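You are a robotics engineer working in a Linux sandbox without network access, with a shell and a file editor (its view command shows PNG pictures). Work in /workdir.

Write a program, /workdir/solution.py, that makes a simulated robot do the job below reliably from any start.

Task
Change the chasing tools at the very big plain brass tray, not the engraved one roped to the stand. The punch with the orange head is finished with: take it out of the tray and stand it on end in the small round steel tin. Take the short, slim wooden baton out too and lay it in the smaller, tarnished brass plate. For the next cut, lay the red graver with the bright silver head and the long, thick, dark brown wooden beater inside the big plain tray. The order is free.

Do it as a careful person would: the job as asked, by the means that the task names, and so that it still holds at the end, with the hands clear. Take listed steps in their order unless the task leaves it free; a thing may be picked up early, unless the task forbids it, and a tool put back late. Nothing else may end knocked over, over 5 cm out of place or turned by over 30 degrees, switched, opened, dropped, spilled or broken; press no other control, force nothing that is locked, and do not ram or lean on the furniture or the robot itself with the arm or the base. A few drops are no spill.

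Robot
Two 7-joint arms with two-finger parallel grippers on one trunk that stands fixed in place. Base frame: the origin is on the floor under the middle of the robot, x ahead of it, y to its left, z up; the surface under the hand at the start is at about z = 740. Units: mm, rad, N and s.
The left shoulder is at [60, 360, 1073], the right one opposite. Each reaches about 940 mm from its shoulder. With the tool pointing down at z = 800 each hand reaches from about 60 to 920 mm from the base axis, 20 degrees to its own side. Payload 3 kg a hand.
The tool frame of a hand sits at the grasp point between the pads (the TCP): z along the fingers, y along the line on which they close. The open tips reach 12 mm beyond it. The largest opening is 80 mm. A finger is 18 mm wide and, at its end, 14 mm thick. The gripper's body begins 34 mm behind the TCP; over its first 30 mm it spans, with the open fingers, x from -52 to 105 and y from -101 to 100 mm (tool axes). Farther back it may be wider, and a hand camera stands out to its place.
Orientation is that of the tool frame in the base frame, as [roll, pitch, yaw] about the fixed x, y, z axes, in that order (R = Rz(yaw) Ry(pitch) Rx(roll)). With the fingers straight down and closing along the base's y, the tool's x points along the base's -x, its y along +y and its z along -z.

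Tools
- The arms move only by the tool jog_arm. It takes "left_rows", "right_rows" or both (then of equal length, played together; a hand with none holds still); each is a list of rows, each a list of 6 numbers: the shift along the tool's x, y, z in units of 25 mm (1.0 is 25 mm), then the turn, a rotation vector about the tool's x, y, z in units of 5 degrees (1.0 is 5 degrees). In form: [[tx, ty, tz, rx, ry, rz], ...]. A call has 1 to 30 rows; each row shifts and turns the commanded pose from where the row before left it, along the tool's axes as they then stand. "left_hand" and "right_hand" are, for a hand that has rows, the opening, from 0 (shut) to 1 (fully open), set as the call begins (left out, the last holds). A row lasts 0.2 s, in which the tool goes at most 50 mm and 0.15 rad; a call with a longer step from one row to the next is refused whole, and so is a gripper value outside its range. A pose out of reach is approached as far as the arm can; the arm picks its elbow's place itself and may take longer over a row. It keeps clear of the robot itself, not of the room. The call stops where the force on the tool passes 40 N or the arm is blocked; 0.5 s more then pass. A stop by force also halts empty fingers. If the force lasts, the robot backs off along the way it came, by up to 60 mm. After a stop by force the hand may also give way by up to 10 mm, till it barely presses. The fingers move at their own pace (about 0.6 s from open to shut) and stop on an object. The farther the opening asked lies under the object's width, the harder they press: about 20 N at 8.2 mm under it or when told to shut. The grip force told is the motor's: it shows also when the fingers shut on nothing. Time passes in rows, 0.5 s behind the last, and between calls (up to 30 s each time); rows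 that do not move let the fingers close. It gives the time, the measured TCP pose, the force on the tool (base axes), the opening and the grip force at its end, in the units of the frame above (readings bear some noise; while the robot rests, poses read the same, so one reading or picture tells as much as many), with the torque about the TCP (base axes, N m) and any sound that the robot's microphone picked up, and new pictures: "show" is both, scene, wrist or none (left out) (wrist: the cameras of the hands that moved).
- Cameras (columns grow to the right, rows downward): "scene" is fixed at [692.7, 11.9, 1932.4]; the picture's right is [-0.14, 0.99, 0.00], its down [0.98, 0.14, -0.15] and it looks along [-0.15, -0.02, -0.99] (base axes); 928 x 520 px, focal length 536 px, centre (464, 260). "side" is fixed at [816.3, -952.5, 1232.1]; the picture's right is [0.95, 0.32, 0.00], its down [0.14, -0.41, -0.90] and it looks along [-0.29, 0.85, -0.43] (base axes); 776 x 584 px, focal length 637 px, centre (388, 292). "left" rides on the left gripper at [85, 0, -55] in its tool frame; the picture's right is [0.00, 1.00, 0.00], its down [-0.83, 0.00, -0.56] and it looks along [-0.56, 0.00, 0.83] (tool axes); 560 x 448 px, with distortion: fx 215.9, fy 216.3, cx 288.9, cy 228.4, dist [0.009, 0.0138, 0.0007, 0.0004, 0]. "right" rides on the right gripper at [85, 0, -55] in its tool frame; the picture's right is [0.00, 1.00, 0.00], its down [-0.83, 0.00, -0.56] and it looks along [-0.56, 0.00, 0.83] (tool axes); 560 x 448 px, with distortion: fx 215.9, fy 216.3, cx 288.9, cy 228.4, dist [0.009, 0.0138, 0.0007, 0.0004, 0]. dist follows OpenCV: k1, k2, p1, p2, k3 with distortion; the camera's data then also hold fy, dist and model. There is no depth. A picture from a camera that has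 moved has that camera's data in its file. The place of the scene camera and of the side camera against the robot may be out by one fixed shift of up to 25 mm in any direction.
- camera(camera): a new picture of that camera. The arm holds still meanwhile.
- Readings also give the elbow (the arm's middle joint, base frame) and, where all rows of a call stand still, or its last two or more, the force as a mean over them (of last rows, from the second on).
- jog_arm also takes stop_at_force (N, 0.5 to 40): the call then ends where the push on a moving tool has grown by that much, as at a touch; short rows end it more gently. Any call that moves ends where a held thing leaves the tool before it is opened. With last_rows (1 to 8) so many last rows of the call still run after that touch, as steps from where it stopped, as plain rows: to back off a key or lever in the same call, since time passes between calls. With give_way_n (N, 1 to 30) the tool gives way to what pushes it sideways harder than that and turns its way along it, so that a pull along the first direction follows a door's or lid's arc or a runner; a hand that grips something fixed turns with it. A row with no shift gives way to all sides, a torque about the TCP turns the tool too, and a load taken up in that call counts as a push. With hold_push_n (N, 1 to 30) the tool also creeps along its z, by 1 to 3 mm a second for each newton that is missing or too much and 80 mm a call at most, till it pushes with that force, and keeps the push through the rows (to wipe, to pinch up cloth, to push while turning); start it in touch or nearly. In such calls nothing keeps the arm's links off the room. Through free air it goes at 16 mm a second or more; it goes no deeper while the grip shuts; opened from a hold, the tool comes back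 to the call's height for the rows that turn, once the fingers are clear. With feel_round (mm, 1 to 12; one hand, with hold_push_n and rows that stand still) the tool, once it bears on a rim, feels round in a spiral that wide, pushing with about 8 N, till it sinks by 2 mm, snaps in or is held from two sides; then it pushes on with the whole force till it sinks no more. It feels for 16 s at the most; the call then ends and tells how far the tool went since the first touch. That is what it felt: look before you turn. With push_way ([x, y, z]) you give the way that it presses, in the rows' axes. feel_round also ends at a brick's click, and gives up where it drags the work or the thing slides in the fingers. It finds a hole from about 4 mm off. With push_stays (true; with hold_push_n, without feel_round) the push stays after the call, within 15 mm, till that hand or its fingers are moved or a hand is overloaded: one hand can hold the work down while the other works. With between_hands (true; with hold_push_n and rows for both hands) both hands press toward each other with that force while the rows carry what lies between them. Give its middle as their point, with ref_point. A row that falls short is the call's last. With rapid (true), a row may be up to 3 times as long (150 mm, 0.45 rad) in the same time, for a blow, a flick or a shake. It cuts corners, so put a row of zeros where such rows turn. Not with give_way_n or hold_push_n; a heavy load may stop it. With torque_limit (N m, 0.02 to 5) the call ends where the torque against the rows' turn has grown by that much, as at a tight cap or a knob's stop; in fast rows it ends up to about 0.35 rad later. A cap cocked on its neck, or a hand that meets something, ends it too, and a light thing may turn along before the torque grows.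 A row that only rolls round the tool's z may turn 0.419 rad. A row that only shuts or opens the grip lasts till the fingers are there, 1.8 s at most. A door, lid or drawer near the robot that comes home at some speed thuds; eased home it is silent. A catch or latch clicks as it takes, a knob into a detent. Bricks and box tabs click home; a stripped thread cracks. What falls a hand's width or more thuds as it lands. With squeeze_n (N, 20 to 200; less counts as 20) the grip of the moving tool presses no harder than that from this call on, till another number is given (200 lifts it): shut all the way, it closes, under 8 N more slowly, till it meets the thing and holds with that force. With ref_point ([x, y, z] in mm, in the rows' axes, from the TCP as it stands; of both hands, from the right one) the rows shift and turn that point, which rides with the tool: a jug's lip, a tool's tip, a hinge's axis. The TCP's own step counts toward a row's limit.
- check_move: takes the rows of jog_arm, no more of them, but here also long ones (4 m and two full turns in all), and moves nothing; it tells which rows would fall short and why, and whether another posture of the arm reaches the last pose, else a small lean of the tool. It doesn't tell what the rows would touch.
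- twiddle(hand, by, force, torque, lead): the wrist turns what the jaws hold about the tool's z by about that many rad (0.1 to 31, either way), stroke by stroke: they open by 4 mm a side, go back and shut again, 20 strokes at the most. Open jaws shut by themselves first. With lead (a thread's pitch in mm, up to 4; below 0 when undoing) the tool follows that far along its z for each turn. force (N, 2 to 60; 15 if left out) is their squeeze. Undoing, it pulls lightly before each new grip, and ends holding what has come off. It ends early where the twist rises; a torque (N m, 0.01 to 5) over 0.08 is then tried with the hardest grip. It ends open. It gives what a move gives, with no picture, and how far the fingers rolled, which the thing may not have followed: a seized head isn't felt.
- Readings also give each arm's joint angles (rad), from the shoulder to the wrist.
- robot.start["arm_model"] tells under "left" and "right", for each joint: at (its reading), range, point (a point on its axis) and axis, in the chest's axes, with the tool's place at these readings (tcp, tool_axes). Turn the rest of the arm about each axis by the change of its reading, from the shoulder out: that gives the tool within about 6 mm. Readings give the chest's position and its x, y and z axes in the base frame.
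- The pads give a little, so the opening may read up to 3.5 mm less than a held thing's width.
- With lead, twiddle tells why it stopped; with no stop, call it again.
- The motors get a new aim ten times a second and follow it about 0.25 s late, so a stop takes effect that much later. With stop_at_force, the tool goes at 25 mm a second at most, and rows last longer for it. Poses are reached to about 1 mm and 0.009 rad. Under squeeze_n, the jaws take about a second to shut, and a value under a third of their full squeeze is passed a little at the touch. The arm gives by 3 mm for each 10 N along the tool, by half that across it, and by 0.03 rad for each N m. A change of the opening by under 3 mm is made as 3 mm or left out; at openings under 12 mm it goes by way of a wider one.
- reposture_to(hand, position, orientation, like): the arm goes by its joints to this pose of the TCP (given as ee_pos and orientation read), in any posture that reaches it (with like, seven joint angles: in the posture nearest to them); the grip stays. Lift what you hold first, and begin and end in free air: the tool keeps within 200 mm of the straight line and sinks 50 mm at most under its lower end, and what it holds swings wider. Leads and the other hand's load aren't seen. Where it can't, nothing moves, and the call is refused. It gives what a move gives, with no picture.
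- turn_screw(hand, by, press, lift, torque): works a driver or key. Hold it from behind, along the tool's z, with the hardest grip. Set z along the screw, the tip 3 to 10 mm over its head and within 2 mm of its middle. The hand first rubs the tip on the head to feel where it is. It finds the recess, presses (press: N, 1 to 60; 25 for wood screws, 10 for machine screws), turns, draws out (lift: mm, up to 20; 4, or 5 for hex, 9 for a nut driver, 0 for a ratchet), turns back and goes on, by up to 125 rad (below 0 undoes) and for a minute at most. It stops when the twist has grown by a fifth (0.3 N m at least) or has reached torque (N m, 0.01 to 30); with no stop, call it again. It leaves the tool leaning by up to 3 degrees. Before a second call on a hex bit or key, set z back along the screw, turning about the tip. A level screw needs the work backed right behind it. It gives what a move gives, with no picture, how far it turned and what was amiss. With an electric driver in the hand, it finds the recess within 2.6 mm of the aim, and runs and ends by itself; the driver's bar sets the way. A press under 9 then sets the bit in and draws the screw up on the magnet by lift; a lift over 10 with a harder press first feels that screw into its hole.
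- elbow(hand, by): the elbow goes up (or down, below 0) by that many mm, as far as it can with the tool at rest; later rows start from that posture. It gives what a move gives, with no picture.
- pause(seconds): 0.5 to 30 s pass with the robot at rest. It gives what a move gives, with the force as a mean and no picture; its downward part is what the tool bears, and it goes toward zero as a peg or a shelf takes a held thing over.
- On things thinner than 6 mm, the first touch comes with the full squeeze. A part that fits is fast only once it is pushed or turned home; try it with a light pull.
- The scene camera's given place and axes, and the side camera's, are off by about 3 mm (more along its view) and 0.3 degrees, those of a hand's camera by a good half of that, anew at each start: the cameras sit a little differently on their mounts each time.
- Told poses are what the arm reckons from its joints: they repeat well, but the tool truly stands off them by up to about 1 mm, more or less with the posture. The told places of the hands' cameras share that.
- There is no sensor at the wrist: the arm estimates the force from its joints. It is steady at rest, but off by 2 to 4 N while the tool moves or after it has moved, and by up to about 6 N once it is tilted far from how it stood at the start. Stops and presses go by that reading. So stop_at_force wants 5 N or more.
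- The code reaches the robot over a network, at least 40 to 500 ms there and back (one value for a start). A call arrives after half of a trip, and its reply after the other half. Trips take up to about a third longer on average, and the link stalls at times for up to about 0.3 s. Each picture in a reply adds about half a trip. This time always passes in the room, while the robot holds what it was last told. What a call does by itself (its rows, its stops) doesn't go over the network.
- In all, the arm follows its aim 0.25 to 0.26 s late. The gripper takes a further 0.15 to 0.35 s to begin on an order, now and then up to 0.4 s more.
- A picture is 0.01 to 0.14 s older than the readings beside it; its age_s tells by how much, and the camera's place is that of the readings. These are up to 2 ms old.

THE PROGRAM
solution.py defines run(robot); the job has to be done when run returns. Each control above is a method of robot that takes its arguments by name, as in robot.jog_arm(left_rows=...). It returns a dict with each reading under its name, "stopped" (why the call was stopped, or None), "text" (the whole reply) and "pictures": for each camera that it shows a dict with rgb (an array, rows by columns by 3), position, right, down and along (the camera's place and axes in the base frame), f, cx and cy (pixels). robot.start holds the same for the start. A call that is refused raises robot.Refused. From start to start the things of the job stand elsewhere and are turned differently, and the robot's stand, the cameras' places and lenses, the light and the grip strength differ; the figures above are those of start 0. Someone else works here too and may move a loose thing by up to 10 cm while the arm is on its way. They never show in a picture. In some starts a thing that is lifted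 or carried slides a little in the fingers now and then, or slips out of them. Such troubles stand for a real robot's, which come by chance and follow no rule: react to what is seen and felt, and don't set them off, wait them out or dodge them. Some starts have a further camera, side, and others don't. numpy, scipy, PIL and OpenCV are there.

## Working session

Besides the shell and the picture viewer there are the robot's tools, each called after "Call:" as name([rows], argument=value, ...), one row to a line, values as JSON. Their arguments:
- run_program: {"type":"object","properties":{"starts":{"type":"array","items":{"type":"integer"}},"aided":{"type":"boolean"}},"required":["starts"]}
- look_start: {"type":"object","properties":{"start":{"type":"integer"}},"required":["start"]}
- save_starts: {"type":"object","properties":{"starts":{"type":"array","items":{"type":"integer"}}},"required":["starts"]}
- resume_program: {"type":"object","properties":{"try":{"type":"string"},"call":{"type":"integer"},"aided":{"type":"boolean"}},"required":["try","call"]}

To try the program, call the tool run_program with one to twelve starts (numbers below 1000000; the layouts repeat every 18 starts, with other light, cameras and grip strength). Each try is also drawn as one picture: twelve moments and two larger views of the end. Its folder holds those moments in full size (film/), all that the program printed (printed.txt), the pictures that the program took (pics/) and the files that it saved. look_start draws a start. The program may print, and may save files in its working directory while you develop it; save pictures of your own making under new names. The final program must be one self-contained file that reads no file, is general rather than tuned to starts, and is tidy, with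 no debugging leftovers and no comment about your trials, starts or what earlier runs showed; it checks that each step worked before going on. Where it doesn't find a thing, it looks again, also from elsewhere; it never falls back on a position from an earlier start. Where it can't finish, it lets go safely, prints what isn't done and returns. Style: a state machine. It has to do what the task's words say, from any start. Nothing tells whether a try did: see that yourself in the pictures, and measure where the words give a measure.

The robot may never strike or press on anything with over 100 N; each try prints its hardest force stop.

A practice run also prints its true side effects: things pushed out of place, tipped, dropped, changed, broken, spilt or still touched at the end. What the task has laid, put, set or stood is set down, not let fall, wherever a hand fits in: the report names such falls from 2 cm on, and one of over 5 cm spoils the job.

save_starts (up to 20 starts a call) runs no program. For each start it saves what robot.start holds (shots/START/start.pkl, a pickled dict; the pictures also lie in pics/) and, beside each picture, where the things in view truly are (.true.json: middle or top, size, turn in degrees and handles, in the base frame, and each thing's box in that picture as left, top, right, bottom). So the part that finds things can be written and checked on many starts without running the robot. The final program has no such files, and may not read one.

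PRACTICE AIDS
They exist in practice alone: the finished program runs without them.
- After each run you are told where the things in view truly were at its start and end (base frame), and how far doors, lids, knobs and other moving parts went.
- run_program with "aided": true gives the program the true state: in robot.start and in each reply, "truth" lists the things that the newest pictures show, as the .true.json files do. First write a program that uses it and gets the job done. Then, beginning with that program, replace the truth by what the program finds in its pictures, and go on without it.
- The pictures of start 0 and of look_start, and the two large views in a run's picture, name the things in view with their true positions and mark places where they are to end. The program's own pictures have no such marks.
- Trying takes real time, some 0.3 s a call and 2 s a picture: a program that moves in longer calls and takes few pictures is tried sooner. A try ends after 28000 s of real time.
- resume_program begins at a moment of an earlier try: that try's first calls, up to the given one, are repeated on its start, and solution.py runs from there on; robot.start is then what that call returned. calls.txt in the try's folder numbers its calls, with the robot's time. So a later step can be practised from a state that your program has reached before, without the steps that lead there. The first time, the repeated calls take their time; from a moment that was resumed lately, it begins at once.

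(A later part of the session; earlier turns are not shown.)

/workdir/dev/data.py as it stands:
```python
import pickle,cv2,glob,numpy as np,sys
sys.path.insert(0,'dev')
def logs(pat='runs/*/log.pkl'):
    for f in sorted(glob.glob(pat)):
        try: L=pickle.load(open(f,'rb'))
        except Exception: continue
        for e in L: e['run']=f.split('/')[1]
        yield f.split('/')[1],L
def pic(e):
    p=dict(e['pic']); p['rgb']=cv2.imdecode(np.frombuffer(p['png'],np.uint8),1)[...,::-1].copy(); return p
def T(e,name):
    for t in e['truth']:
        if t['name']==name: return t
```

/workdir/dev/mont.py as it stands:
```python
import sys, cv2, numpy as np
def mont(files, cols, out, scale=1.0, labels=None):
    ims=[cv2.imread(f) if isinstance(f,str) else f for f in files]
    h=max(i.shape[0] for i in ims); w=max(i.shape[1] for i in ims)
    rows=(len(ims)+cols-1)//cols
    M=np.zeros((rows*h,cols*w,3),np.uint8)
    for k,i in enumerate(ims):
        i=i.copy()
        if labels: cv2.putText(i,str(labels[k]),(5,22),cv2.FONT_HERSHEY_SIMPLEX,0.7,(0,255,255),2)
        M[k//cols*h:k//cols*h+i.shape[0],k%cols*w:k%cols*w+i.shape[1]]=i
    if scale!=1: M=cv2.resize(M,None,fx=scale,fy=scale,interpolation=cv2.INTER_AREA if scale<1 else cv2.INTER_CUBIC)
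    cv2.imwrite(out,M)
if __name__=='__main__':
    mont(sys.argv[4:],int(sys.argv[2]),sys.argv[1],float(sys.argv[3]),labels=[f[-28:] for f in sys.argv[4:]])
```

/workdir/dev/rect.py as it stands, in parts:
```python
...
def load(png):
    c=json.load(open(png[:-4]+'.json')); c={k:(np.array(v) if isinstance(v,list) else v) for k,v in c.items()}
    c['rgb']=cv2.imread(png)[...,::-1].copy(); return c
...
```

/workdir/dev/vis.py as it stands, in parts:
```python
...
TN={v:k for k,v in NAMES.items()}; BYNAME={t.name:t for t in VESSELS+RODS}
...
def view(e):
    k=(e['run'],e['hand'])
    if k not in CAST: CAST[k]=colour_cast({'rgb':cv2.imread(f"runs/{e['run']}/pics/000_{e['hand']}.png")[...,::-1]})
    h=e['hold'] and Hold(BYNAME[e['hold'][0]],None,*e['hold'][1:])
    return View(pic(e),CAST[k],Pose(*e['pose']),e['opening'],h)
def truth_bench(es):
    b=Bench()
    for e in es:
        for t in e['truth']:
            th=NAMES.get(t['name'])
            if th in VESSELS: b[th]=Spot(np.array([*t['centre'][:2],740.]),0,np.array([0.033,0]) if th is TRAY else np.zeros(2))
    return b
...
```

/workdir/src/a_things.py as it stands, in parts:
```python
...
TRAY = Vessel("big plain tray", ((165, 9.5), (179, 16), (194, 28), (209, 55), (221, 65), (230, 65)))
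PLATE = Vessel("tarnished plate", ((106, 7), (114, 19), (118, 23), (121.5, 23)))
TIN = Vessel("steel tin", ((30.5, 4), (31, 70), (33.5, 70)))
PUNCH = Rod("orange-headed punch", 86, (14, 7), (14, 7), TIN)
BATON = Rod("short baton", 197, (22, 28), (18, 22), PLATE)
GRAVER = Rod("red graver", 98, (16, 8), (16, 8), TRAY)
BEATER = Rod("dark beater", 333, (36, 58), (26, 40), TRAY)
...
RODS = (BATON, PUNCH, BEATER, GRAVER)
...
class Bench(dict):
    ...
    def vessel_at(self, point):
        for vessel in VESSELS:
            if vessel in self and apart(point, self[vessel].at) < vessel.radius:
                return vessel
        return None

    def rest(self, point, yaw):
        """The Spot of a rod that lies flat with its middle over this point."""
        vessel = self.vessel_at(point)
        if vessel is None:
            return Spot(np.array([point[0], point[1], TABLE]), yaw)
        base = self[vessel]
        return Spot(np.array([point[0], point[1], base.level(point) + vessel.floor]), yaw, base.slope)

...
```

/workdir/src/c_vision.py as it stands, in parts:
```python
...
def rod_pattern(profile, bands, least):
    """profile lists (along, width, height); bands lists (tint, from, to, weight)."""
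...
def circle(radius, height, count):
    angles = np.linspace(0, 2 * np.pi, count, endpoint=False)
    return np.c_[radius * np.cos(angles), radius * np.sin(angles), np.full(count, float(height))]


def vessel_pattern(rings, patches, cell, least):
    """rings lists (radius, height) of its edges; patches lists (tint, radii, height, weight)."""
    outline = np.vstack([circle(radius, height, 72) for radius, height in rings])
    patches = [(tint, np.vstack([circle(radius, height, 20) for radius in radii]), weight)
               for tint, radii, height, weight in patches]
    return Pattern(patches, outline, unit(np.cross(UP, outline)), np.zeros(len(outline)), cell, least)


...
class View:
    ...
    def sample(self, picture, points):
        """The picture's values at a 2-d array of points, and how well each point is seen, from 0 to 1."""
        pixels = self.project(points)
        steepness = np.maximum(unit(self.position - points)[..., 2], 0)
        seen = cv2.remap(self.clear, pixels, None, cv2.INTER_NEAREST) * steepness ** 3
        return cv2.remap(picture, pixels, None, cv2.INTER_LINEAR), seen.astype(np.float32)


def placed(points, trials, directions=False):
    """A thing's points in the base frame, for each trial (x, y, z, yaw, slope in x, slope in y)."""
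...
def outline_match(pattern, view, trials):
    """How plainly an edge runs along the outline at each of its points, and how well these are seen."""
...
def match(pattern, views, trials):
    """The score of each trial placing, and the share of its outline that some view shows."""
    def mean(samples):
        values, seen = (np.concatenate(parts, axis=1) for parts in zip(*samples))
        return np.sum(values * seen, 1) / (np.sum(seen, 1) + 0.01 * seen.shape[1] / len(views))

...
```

View /workdir/v/m.png

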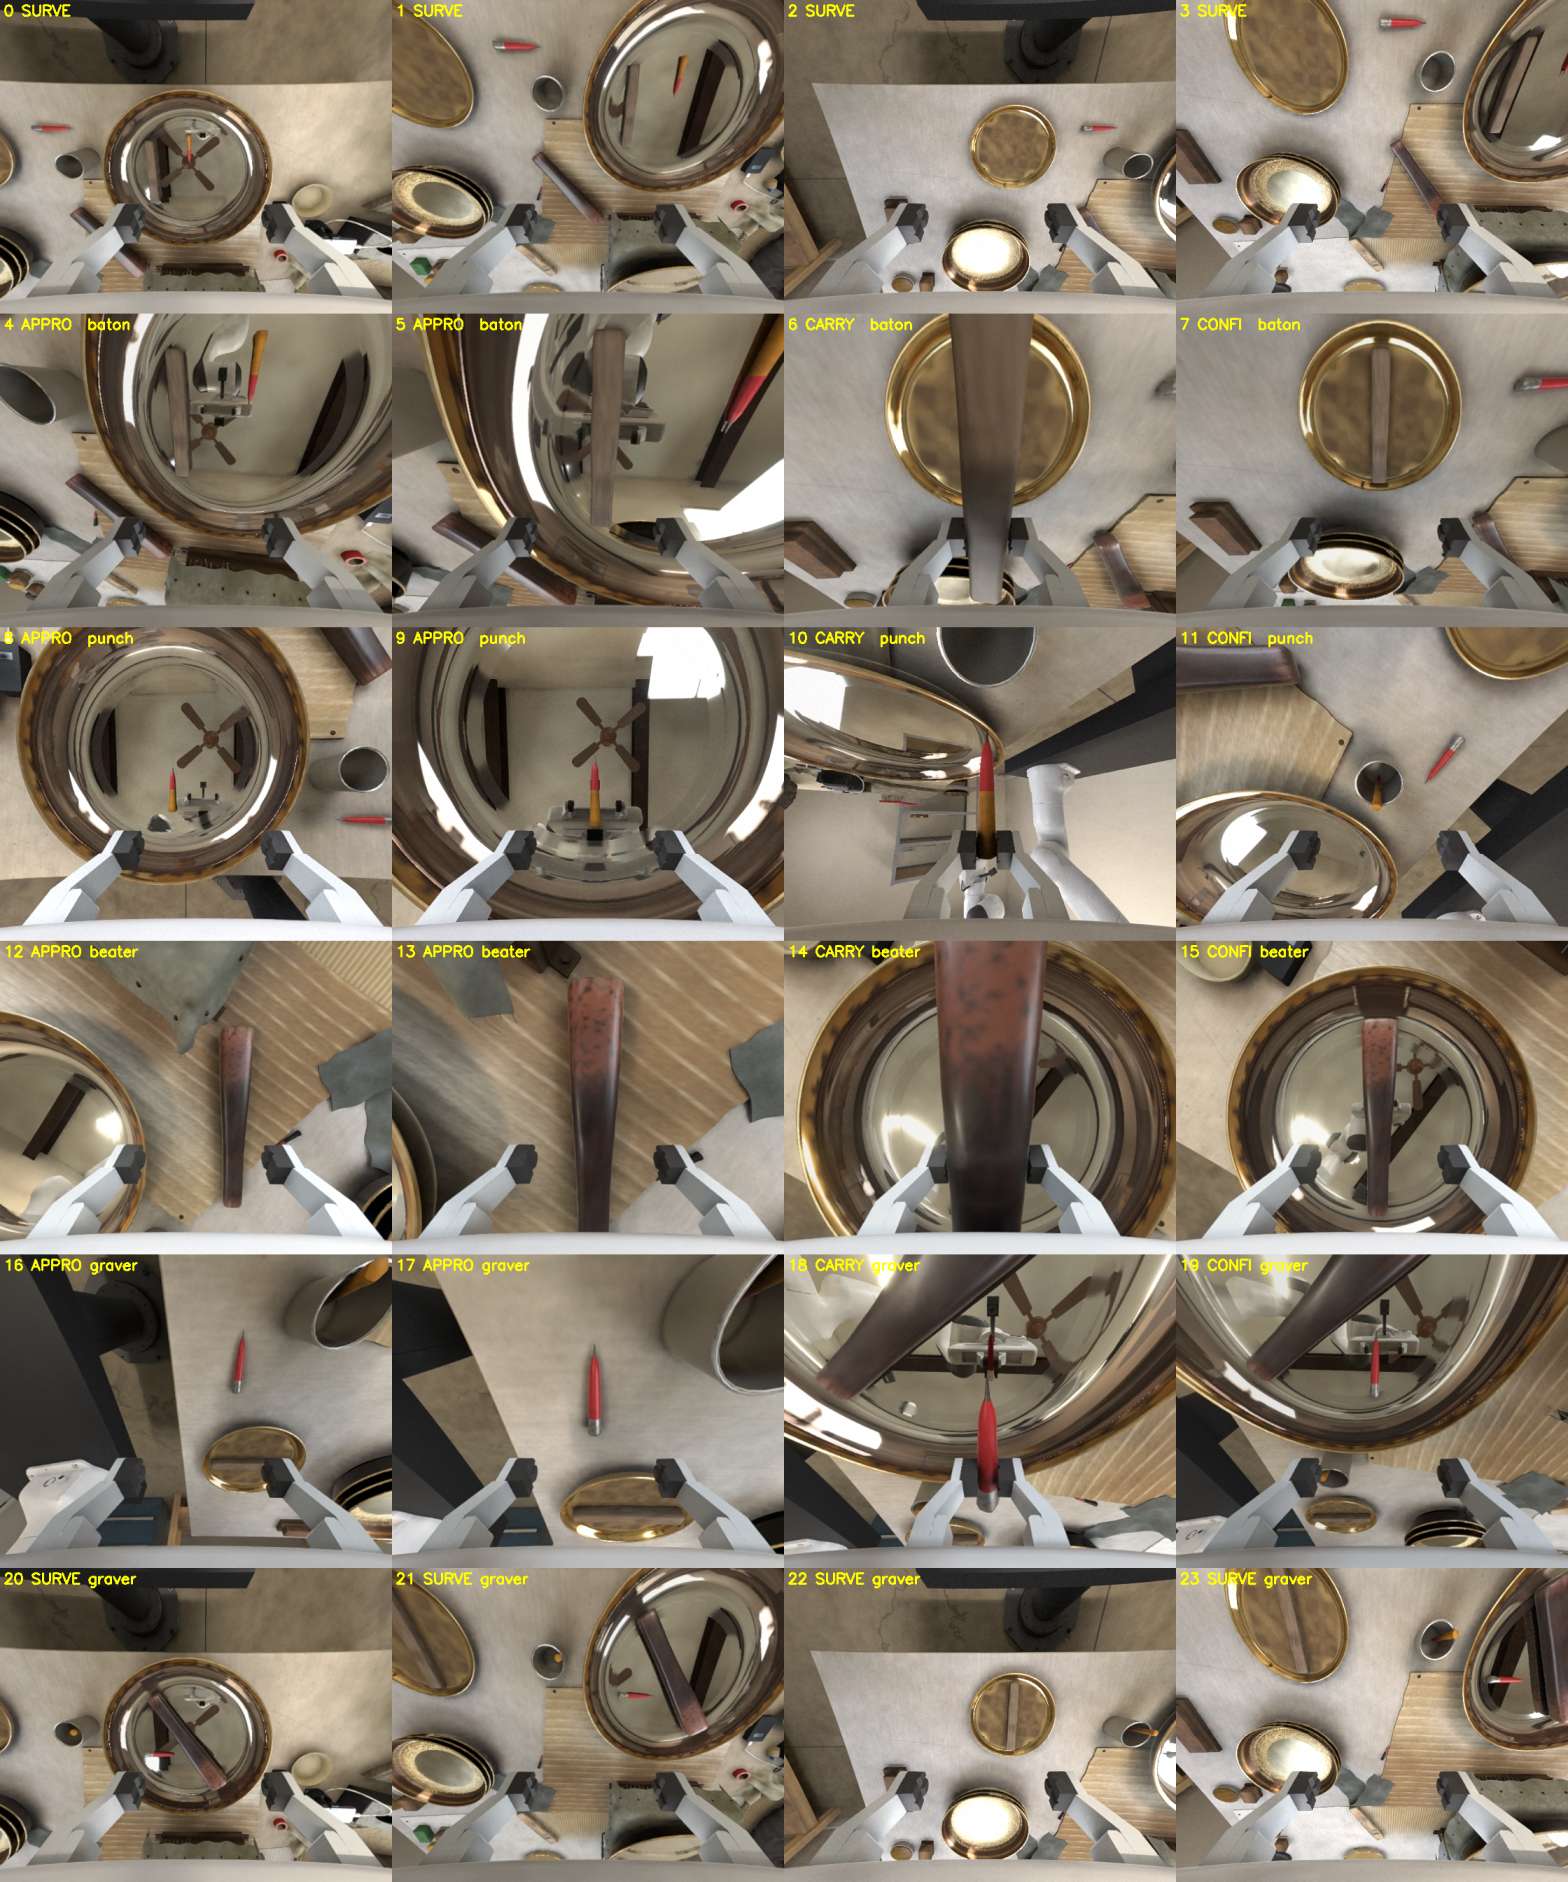

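```bash
cd /workdir && python3 dev/plantest.py | awk '/==/{printf "\n%s ", $2; next} {print}' | cut -c1-120 | grep -v "^$" | grep -E "STAGE|NONE|punch|beater|^[0-9]" | head -70; python3 - <<'EOF'
import json
for s in range(18):
    T={t['name']:t for t in json.load(open(f'/workdir/shots/{s}/pics/000_scene.true.json'))['things']}
    def f(n): 
        t=T.get(n); return '%4d %4d %3d y%4d t%2d'%(*t['centre'],t['yaw'],t['tilt']) if t else '-'
    print(s,'|'.join(f(n) for n in ('big blank tray','short wooden baton','orange-headed punch','punch tin','red graver','dark wooden beater','tarnished brass plate')))
EOF
```

```text
0    baton    right s   8 flip   0 p   0 r -6 sk   0 take y    0 | put [ 470.  -370.   765.2] y    0 p  0    0.0s
   punch    right s -37 flip 180 p -35 r  0 sk   0 take y  180 | put [ 525.  -113.7  826.5] y  110 p 45    0.0s
   beater   right s  10 flip 180 p -31 r  0 sk   0 take y  215 | put [572.2 245.7 775.2] y  215 p-31    0.0s
1    baton    left  s   8 flip   0 p   0 r -6 sk   0 take y    0 | put [ 398.  -340.   765.2] y    0 p  0    0.6s
   punch    right s -37 flip 180 p -35 r  0 sk   0 take y  180 | put [502.  -92.7 826.5] y  110 p 45    0.0s
   beater   left  s  10 flip 180 p -31 r  0 sk   0 take y -145 | put [522.2 245.7 775.2] y -145 p-31    0.0s
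2    baton    right s   8 flip   0 p   0 r -6 sk   0 take y    0 | put [ 434.  -322.   765.2] y    0 p  0    0.0s
   punch    right s -37 flip 180 p -35 r  0 sk   0 take y  180 | put [454.6 -55.4 826.5] y  120 p 45    0.0s
   beater   left  s  10 flip 180 p -31 r  0 sk   0 take y -145 | put [521.1 297.1 775.2] y -135 p-31    0.0s
3    baton    right s   8 flip   0 p   0 r -6 sk   0 take y    0 | put [ 524.  -320.   765.2] y    0 p  0    0.0s
   punch    right s -37 flip 180 p -35 r  0 sk   0 take y  180 | put [654.  -71.7 826.5] y  110 p 45    0.0s
   beater   right s -30 flip 180 p -31 r  0 sk   0 take y  215 | put [589.4 272.8 772.4] y  215 p-31    0.0s
4    baton    right s   8 flip   0 p   0 r -6 sk   0 take y    0 | put [ 462.  -331.   765.2] y    0 p  0    0.0s
   punch    right s -37 flip 180 p -35 r  0 sk   0 take y  180 | put [510.6 -16.4 826.5] y  120 p 45    0.0s
   beater   right s  10 flip 180 p -31 r  0 sk   0 take y  215 | put [572.2 295.7 775.2] y  215 p-31    0.0s
5    baton    right s   8 flip   0 p   0 r -6 sk   0 take y    0 | put [ 432.  -404.   765.2] y    0 p  0    0.0s
   punch    right s -37 flip 180 p -35 r  0 sk   0 take y  180 | put [511.6 -22.4 826.5] y  120 p 45    0.0s
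   beater   left  s  10 flip 180 p -31 r  0 sk   0 take y -145 | put [519.7 348.2 775.1] y -125 p-31    0.1s
6    baton    right s   8 flip   0 p   0 r -6 sk   0 take y    0 | put [ 446.  -391.   765.2] y    0 p  0    0.0s
   punch    right s -37 flip 180 p -35 r  0 sk   0 take y  180 | put [ 479.  -106.7  826.5] y  110 p 45    0.0s
   beater   left  s  10 flip 180 p -31 r  0 sk   0 take y -145 | put [522.2 245.7 775.2] y -145 p-31    0.0s
7    baton    left  s   8 flip   0 p   0 r -6 sk   0 take y    0 | put [ 497.  -267.   765.2] y    0 p  0    0.0s
   punch    right s -37 flip 180 p -35 r  0 sk   0 take y  180 | put [513.6  46.6 826.5] y  120 p 45    0.0s
   beater   left  s  10 flip 180 p -31 r  0 sk   0 take y -145 | put [572.2 345.7 775.2] y -145 p-31    0.0s
8    baton    right s   8 flip   0 p   0 r -6 sk   0 take y    0 | put [ 482.  -351.   765.2] y    0 p  0    0.0s
   punch    right s -37 flip 180 p -35 r  0 sk   0 take y  180 | put [486.6 -12.4 826.5] y  120 p 45    0.0s
   beater   right s  10 flip 180 p -31 r  0 sk   0 take y  215 | put [572.2 295.7 775.2] y  215 p-31    0.0s
9    baton    right s   8 flip   0 p  12 r -6 sk   0 take y    0 | put [ 482.  -417.9  765.6] y  -60 p 12    0.2s
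   punch    right s -37 flip 180 p -35 r  0 sk   0 take y  180 | put [543.6  -1.4 826.5] y  120 p 45    0.0s
   beater   left  s  10 flip 180 p -31 r  0 sk   0 take y -145 | put [571.1 347.1 775.2] y -135 p-31    0.0s
10    baton    left  s   8 flip   0 p   0 r -6 sk   0 take y    0 | put [ 453.  -321.   765.2] y    0 p  0    0.0s
   punch    left  s -12 flip 180 p   0 r  0 sk   0 take y -180 | put [546.7 342.8 761.9] y  -34 p  0  STAGE  0.3s
   punch    left  s -37 flip 180 p -35 r  0 sk   0 take y  -34 | put [513.9  90.3 827.1] y -104 p 41    0.0s
   beater   left  s  10 flip 180 p -31 r  0 sk   0 take y -145 | put [571.1 397.1 775.2] y -135 p-31    0.0s
11    baton    right s   8 flip   0 p   0 r -6 sk   0 take y    0 | put [ 480.  -382.   765.2] y    0 p  0    0.0s
   punch    right s -37 flip 180 p -35 r  0 sk   0 take y  180 | put [518.  -39.7 826.5] y  110 p 45    0.0s
   beater   right s  10 flip 180 p -31 r  0 sk   0 take y  215 | put [572.2 295.7 775.2] y  215 p-31    0.0s
12    baton    right s   8 flip   0 p   0 r -6 sk   0 take y    0 | put [ 484.  -351.   765.2] y    0 p  0    0.0s
   punch    right s -37 flip 180 p -35 r  0 sk   0 take y  180 | put [ 511.  -106.7  826.5] y  110 p 45    0.0s
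   beater   right s  10 flip   0 p  18 r  0 sk   0 take y   35 | put [572.2 245.7 775.2] y   35 p 18    0.0s
13    baton    right s   8 flip   0 p   0 r -6 sk   0 take y    0 | put [ 458.  -461.   765.2] y    0 p  0    0.0s
   punch    right s -37 flip 180 p -35 r  0 sk   0 take y  180 | put [ 505.5 -170.3  826.5] y  100 p 45    0.0s
   beater   right s  10 flip 180 p -31 r  0 sk   0 take y  215 | put [572.2 295.7 775.2] y  215 p-31    0.0s
14    baton    left  s   8 flip   0 p   0 r -6 sk   0 take y    0 | put [ 515.  -264.   765.2] y    0 p  0    0.0s
   punch    right s -37 flip 180 p -35 r  0 sk   0 take y  180 | put [549.   -8.7 826.5] y  110 p 45    0.0s
   beater   left  s -70 flip 180 p -31 r  0 sk   0 take y -145 | put [564.5 290.5 769.9] y -135 p-31    0.1s
15    baton    left  s   8 flip   0 p   0 r -6 sk   0 take y    0 | put [ 432.  -268.   765.2] y    0 p  0    0.0s
   punch    right s -37 flip 180 p -35 r  0 sk   0 take y  180 | put [534.6  23.6 826.5] y  120 p 45    0.0s
   beater   left  s  10 flip 180 p -31 r  0 sk   0 take y -145 | put [572.2 345.7 775.2] y -145 p-31    0.0s
16    baton    right s   8 flip   0 p   0 r -6 sk   0 take y    0 | put [ 466.  -342.   765.2] y    0 p  0    0.0s
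   punch    right s -37 flip 180 p -35 r  0 sk   0 take y  180 | put [ 506.  -109.7  826.5] y  110 p 45    0.0s
   beater   right s  10 flip 180 p -31 r  0 sk   0 take y  215 | put [572.2 295.7 775.2] y  215 p-31    0.0s
17    baton    right s   8 flip   0 p   0 r -6 sk   0 take y    0 | put [ 508.  -300.   765.2] y    0 p  0    0.0s
   punch    right s -37 flip 180 p -35 r  0 sk   0 take y  180 | put [541.  -59.7 826.5] y  110 p 45    0.0s
   beater   right s  10 flip   0 p  18 r  0 sk   0 take y   35 | put [572.2 245.7 775.2] y   35 p 18    0.0s
0  564  240 775 y -90 t 2| 560  130 760 y   0 t 2| 488  240 751 y -90 t89| 528 -122 775 y 108 t 0| 430 -129 745 y   0 t87| 826  -39 766 y  35 t 0| 462 -370 751 y 159 t 0
1  514  240 775 y -90 t 2| 510  130 760 y   0 t 2| 438  240 751 y -90 t89| 505 -101 775 y  22 t 0| 380 -129 745 y   0 t87| 776  -39 766 y  35 t 0| 390 -340 751 y 167 t 0
2  514  290 775 y -90 t 2| 510  180 760 y   0 t 2| 438  290 751 y -90 t89| 459  -63 775 y-166 t 0| 380  -79 745 y   0 t87| 776   11 766 y  35 t 0| 426 -322 751 y  17 t 0
3  614  290 775 y -90 t 2| 610  180 760 y   0 t 2| 538  290 751 y -90 t89| 657  -80 775 y -90 t 0| 480  -79 745 y   0 t87| 876   11 766 y  35 t 0| 516 -320 751 y-165 t 0
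4  564  290 775 y -90 t 2| 560  180 760 y   0 t 2| 488  290 751 y -90 t89| 515  -24 775 y 139 t 0| 430  -79 745 y   0 t87| 826   11 766 y  35 t 0| 454 -331 751 y-178 t 0
5  514  340 775 y -90 t 2| 510  230 760 y   0 t 2| 438  340 751 y -90 t89| 516  -30 775 y   2 t 0| 380  -29 745 y   0 t87| 776   61 766 y  35 t 0| 424 -404 751 y   5 t 0
6  514  240 775 y -90 t 2| 510  130 760 y   0 t 2| 438  240 751 y -90 t89| 482 -115 775 y -15 t 0| 380 -129 745 y   0 t87| 776  -39 766 y  35 t 0| 438 -391 751 y-170 t 0
7  564  340 775 y -90 t 2| 560  230 760 y   0 t 2| 488  340 751 y -90 t89| 518   39 775 y-175 t 0| 430  -29 745 y   0 t87| 826   61 766 y  35 t 0| 489 -267 751 y 172 t 0
8  564  290 775 y -90 t 2| 560  180 760 y   0 t 2| 488  290 751 y -90 t89| 491  -20 775 y -81 t 0| 430  -79 745 y   0 t87| 826   11 766 y  35 t 0| 474 -351 751 y  99 t 0
9  564  340 775 y -90 t 2| 560  230 760 y   0 t 2| 488  340 751 y -90 t89| 548   -9 775 y  69 t 0| 430  -29 745 y   0 t87| 826   61 766 y  35 t 0| 478 -411 751 y  95 t 0
10  564  390 775 y -90 t 2| 560  280 760 y   0 t 2| 488  390 751 y -90 t89| 516   99 775 y -81 t 0| 430   21 745 y   0 t87| 826  111 766 y  35 t 0| 445 -321 751 y -45 t 0
11  564  290 775 y -90 t 2| 560  180 760 y   0 t 2| 488  290 751 y -90 t89| 521  -48 775 y  78 t 0| 430  -79 745 y   0 t87| 826   11 766 y  35 t 0| 472 -382 751 y -82 t 0
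12  564  240 775 y -90 t 2| 560  130 760 y   0 t 2| 488  240 751 y -90 t89| 514 -115 775 y -14 t 0| 430 -129 745 y   0 t87| 826  -39 766 y  35 t 0| 476 -351 751 y -16 t 0
13  564  290 775 y -90 t 2| 560  180 760 y   0 t 2| 488  290 751 y -90 t89| 507 -179 775 y-120 t 0| 430  -79 745 y   0 t87| 826   11 766 y  35 t 0| 450 -461 751 y  62 t 0
14  614  340 775 y -90 t 2| 610  230 760 y   0 t 2| 538  340 751 y -90 t89| 552  -17 775 y 125 t 0| 480  -29 745 y   0 t87| 876   61 766 y  35 t 0| 507 -264 751 y-163 t 0
15  564  340 775 y -90 t 2| 560  230 760 y   0 t 2| 488  340 751 y -90 t89| 539   16 775 y  84 t 0| 430  -29 745 y   0 t87| 826   61 766 y  35 t 0| 424 -268 751 y  77 t 0
16  564  290 775 y -90 t 2| 560  180 760 y   0 t 2| 488  290 751 y -90 t89| 509 -118 775 y  16 t 0| 430  -79 745 y   0 t87| 826   11 766 y  35 t 0| 458 -342 751 y-162 t 0
17  564  240 775 y -90 t 2| 560  130 760 y   0 t 2| 488  240 751 y -90 t89| 544  -68 775 y 154 t 0| 430 -129 745 y   0 t87| 826  -39 766 y  35 t 0| 500 -300 751 y -90 t 0
```

```bash
cd /workdir && cat > dev/ring.py <<'EOF'
from vis import *
import matplotlib
EOF
python3 -c "import matplotlib" 2>&1; cat > dev/ring.py <<'EOF'
from vis import *
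th={'tray':TRAY,'plate':PLATE,'tin':TIN}[sys.argv[1]]
rs={'tray':np.arange(200,246,1.),'plate':np.arange(100,132,0.7),'tin':np.arange(24,42,0.4)}[sys.argv[1]]
hs={'tray':np.arange(40,80,1.),'plate':np.arange(0,40,1.),'tin':np.arange(55,85,0.75)}[sys.argv[1]]
V=[]
for run,L in logs('runs/012*/log.pkl'):
    for e in L[::2]:
        t=T(e,TN[th])
        if t and e['state']!='CARRY': V.append((view(e),t))
print(len(V))
ims=[]
for slope in ((0.033,0),(0.02,0),(0,0)) if th is TRAY else ((0,0),):
    S=np.zeros((len(hs),len(rs))); W=S.copy()
    for v,t in V:
        for j,r in enumerate(rs):
            p=vessel_pattern(((r,0),),(),1,0)
            tr=np.array([[*t['centre'][:2],740+h,0,*slope] for h in hs])
            a,w=outline_match(p,v,tr); S[:,j]+=(a*w).sum(1); W[:,j]+=w.sum(1)
    M=S/W
    pk=np.argwhere((M==ndimage.maximum_filter(M,3))&(M>0.6*M.max()))
    print(slope,[(round(rs[j],1),hs[i],round(M[i,j],3)) for i,j in pk])
    ims.append(cv2.applyColorMap(cv2.resize((np.clip(M[::-1]/0.7,0,1)*255).astype('u1'),None,fx=8,fy=8,interpolation=0),cv2.COLORMAP_JET))
cv2.imwrite(f'v/ring_{sys.argv[1]}.png',np.hstack(ims))
EOF
(python3 dev/ring.py tray & python3 dev/ring.py plate; python3 dev/ring.py tin; wait) 2>&1 | sed 's/np.float64//g'
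```

```text
Traceback (most recent call last):
  File "<string>", line 1, in <module>
    import matplotlib
ModuleNotFoundError: No module named 'matplotlib'
48
(0, 0) [((111.9), (6.0), (0.519)), ((106.3), (14.0), (0.427)), ((118.9), (19.0), (0.635))]
48
(0.033, 0) [((219.0), (48.0), (0.379)), ((216.0), (51.0), (0.385)), ((212.0), (52.0), (0.4)), ((211.0), (57.0), (0.411)), ((211.0), (61.0), (0.409)), ((226.0), (64.0), (0.6)), ((217.0), (74.0), (0.414))]
(0.02, 0) [((213.0), (49.0), (0.396)), ((212.0), (51.0), (0.398)), ((215.0), (51.0), (0.391)), ((211.0), (58.0), (0.414)), ((226.0), (64.0), (0.598)), ((217.0), (74.0), (0.423))]
(0, 0) [((211.0), (56.0), (0.41)), ((210.0), (61.0), (0.404)), ((225.0), (66.0), (0.564))]
48
(0, 0) [((31.6), (70.75), (0.507))]
```

```bash
cd /workdir && python3 -c "
import cv2,sys
sys.path.insert(0,'dev')
from mont import mont
a=cv2.imread('v/ring_tray.png')[:, :736]
mont([a[:,:368],a[:,368:],'v/ring_plate.png','v/ring_tin.png'],4,'v/m.png')"; grep -o '"name": "big blank tray"[^}]*' shots/0/pics/000_scene.true.json | head -3; python3 -c "
import json
for t in json.load(open('/workdir/shots/0/pics/000_scene.true.json'))['things']: print(t)" | cut -c1-220
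```

```text
"name": "big blank tray", "centre": [564.0, 240.0, 775.0], "size": [460.0, 460.0, 60.0], "yaw": -90.0, "tilt": 2, "foot_top_z": [738.0, 813.0], "box": [468, 192, 685, 409]
{'name': 'orange-headed punch', 'centre': [488.0, 240.0, 751.0], 'size': [14.0, 14.0, 86.0], 'yaw': -90.0, 'tilt': 89, 'foot_top_z': [743.0, 759.0], 'box': [573, 245, 581, 284]}
{'name': 'punch tin', 'centre': [528.0, -122.0, 775.0], 'size': [68.0, 66.0, 70.0], 'yaw': 108.0, 'tilt': 0, 'foot_top_z': [740.0, 810.0], 'box': [392, 239, 427, 275]}
{'name': 'short wooden baton', 'centre': [560.0, 130.0, 760.0], 'size': [197.0, 28.0, 22.0], 'yaw': 0.0, 'tilt': 2, 'foot_top_z': [745.0, 774.0], 'box': [511, 245, 533, 335]}
{'name': 'tarnished brass plate', 'centre': [462.0, -370.0, 751.0], 'size': [243.0, 243.0, 23.0], 'yaw': 159.0, 'tilt': 0, 'foot_top_z': [740.0, 763.0], 'box': [250, 177, 360, 269]}
{'name': 'red graver', 'centre': [430.0, -129.0, 745.0], 'size': [16.0, 16.0, 98.0], 'yaw': 0.0, 'tilt': 87, 'foot_top_z': [735.0, 756.0], 'box': [393, 211, 437, 221]}
{'name': 'big blank tray', 'centre': [564.0, 240.0, 775.0], 'size': [460.0, 460.0, 60.0], 'yaw': -90.0, 'tilt': 2, 'foot_top_z': [738.0, 813.0], 'box': [468, 192, 685, 409]}
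{'name': 'dark wooden beater', 'centre': [826.0, -39.0, 766.0], 'size': [333.0, 60.0, 40.0], 'yaw': 35.0, 'tilt': 0, 'foot_top_z': [746.0, 786.0], 'box': [388, 329, 476, 484]}
{'name': 'power bank', 'centre': [711.0, 536.0, 749.0], 'size': [18.0, 46.0, 85.0], 'yaw': -180.0, 'tilt': 90, 'foot_top_z': [740.0, 758.0], 'box': [688, 364, 715, 407]}
{'name': 'power bank plug', 'centre': [761.0, 536.0, 749.0], 'size': [10.0, 6.0, 25.0], 'yaw': -178.0, 'tilt': 90, 'foot_top_z': [744.0, 754.0], 'box': [697, 405, 703, 415]}
{'name': 'cream plastic dish', 'centre': [653.0, 623.0, 753.0], 'size': [122.0, 119.0, 26.0], 'yaw': -90.0, 'tilt': 0, 'foot_top_z': [740.0, 766.0], 'box': [718, 342, 776, 393]}
{'name': 'phone clamp jaw', 'centre': [742.0, 667.0, 817.0], 'moves': 'slides', 'axis': [-1.0, 0.0, 0.0], 'now': -0.1, 'shut_open': [0.0, 18.0], 'box': [774, 407, 791, 415]}
```

View /workdir/v/m.png

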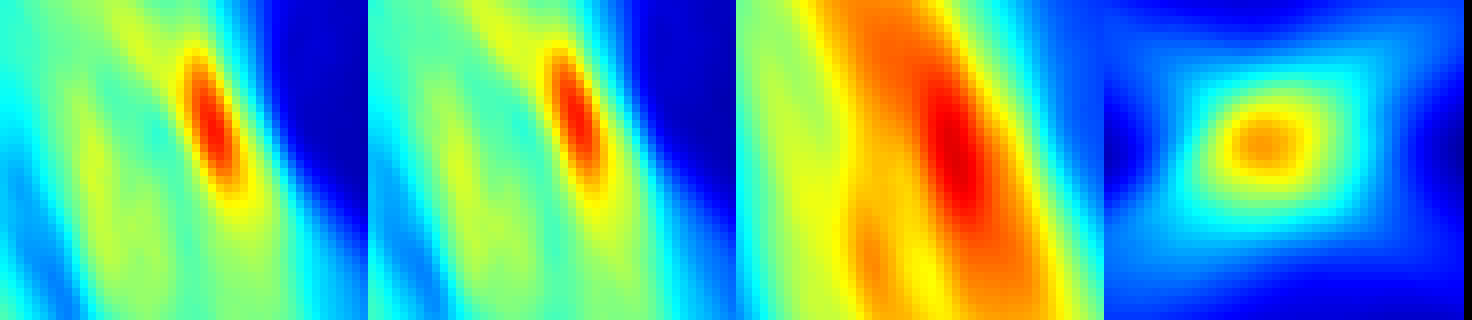

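```bash
cd /workdir && cat > dev/cal.py <<'EOF'
from vis import *
from multiprocessing import Pool
PROF={PUNCH:((-43, 14, 14), (0, 10.5, 12), (20, 7.5, 11), (32, 3, 10)),
GRAVER:((-49, 15, 15), (-24, 14, 14), (28, 9, 11), (39, 2, 9)),
BATON:((-98, 21, 18), (0, 26, 20), (98, 28, 22)),
BEATER:((-166, 34, 26), (-60, 37, 30), (0, 44, 33), (60, 52, 36), (166, 60, 40))}
def pairs(th,states=('APPROACH','CONFIRM')):
    V=[]
    for run,L in logs('runs/012*/log.pkl'):
        for i,e in enumerate(L):
            t=T(e,TN[th])
            if t and e['state'] in states and e['rod']==th.name and not (th is PUNCH and t['tilt']<60):
                b=truth_bench(L[:i+1]); s=b.rest(t['centre'],t['yaw']+(90 if th in (PUNCH,GRAVER) else 0))
                if th is BEATER and b.vessel_at(s.at) is None: s.at[2]=746
                V.append((view(e),np.array([[*s.at,s.yaw,*s.slope]])))
    return V
def go(k):
    th=RODS[k]; V=pairs(th); p0=np.array(PROF[th],float)
    def sc(p):
        pat=rod_pattern(p,(),0); return np.mean([match(pat,[v],t)[0][0] for v,t in V])
    p=p0.copy(); best=sc(p); first=best
    for step in (2,1,1,0.5):
        for i in range(len(p)):
            for j in range(3):
                if j==0 and 0<i<len(p)-1: continue
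                for sg in (1,-1):
                    while True:
                        q=p.copy(); q[i,j]+=sg*step*(2 if j==2 else 1); s=sc(q)
                        if s>best+1e-4 and q[i,1:].min()>0: p,best=q,s
                        else: break
    return f"{th.name} n{len(V)} {first:.3f} -> {best:.3f} {p.tolist()}"
if __name__=='__main__':
    with Pool(2) as P: print('\n'.join(P.map(go,range(4),1)))
    # tray colour by radius
    C=[]
    for run,L in logs('runs/012*/log.pkl'):
        for e in L[:4]+L[4:-4:3]:
            t=T(e,TN[TRAY])
            if t and e['state']!='CARRY':
                v=view(e); rs=np.arange(196,244,3.)
                pts=np.stack([placed(circle(r,64,90),np.array([[*t['centre'][:2],740,0,0.033,0]]))[0] for r in rs])
                c,w=v.sample(v.colour,pts); c[w<0.3]=np.nan; C.append(c)
    C=np.concatenate(C,1)
    for r,c in zip(rs,C): print(r,np.nanpercentile(c,[20,50,80],axis=0).T.round(2).ravel())
EOF
time python3 dev/cal.py
```

```text
short baton n18 0.266 -> 0.307 [[-98.0, 19.5, 32.0], [0.0, 26.0, 24.0], [101.0, 23.0, 26.0]]
orange-headed punch n13 0.493 -> 0.534 [[-40.0, 12.5, 24.0], [0.0, 11.5, 6.0], [20.0, 9.5, 12.0], [26.0, 5.0, 10.0]]
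dark beater n18 0.376 -> 0.443 [[-175.0, 36.0, 26.0], [-60.0, 38.0, 36.0], [0.0, 44.5, 46.0], [60.0, 51.0, 50.0], [174.0, 60.0, 40.0]]
red graver n18 0.412 -> 0.472 [[-50.0, 8.0, 22.0], [-24.0, 15.0, 6.0], [28.0, 9.0, 11.0], [30.0, 2.0, 9.0]]
196.0 [ 0.11  0.13  0.15  0.12  0.15  0.18 -0.66 -0.47 -0.27]
199.0 [ 0.1   0.13  0.17  0.12  0.15  0.18 -0.69 -0.49 -0.21]
202.0 [ 0.09  0.14  0.2   0.13  0.16  0.19 -0.79 -0.55 -0.18]
205.0 [ 0.1   0.15  0.24  0.13  0.17  0.22 -0.89 -0.62 -0.19]
208.0 [ 0.11  0.18  0.27  0.13  0.18  0.27 -0.91 -0.68 -0.24]
211.0 [ 0.13  0.21  0.28  0.14  0.21  0.37 -0.85 -0.61 -0.33]
214.0 [ 0.17  0.25  0.3   0.18  0.35  0.47 -0.79 -0.6  -0.31]
217.0 [ 0.23  0.28  0.32  0.35  0.46  0.55 -0.75 -0.56 -0.38]
220.0 [ 0.25  0.29  0.33  0.45  0.52  0.59 -0.7  -0.5  -0.34]
223.0 [ 0.19  0.26  0.31  0.39  0.5   0.58 -0.59 -0.38 -0.17]
226.0 [ 0.1   0.15  0.21  0.22  0.31  0.43 -0.29 -0.03  0.2 ]
229.0 [ 0.05  0.09  0.12  0.12  0.2   0.26 -0.05  0.14  0.32]
232.0 [ 0.03  0.06  0.09  0.08  0.12  0.19 -0.09  0.16  0.36]
235.0 [ 0.02  0.04  0.08  0.06  0.09  0.14 -0.1   0.17  0.38]
238.0 [ 0.02  0.04  0.08  0.06  0.09  0.13 -0.11  0.18  0.38]
241.0 [ 0.02  0.04  0.08  0.06  0.09  0.14 -0.1   0.19  0.38]
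real	0m7.164s
user	0m9.411s
sys	0m1.564s
```

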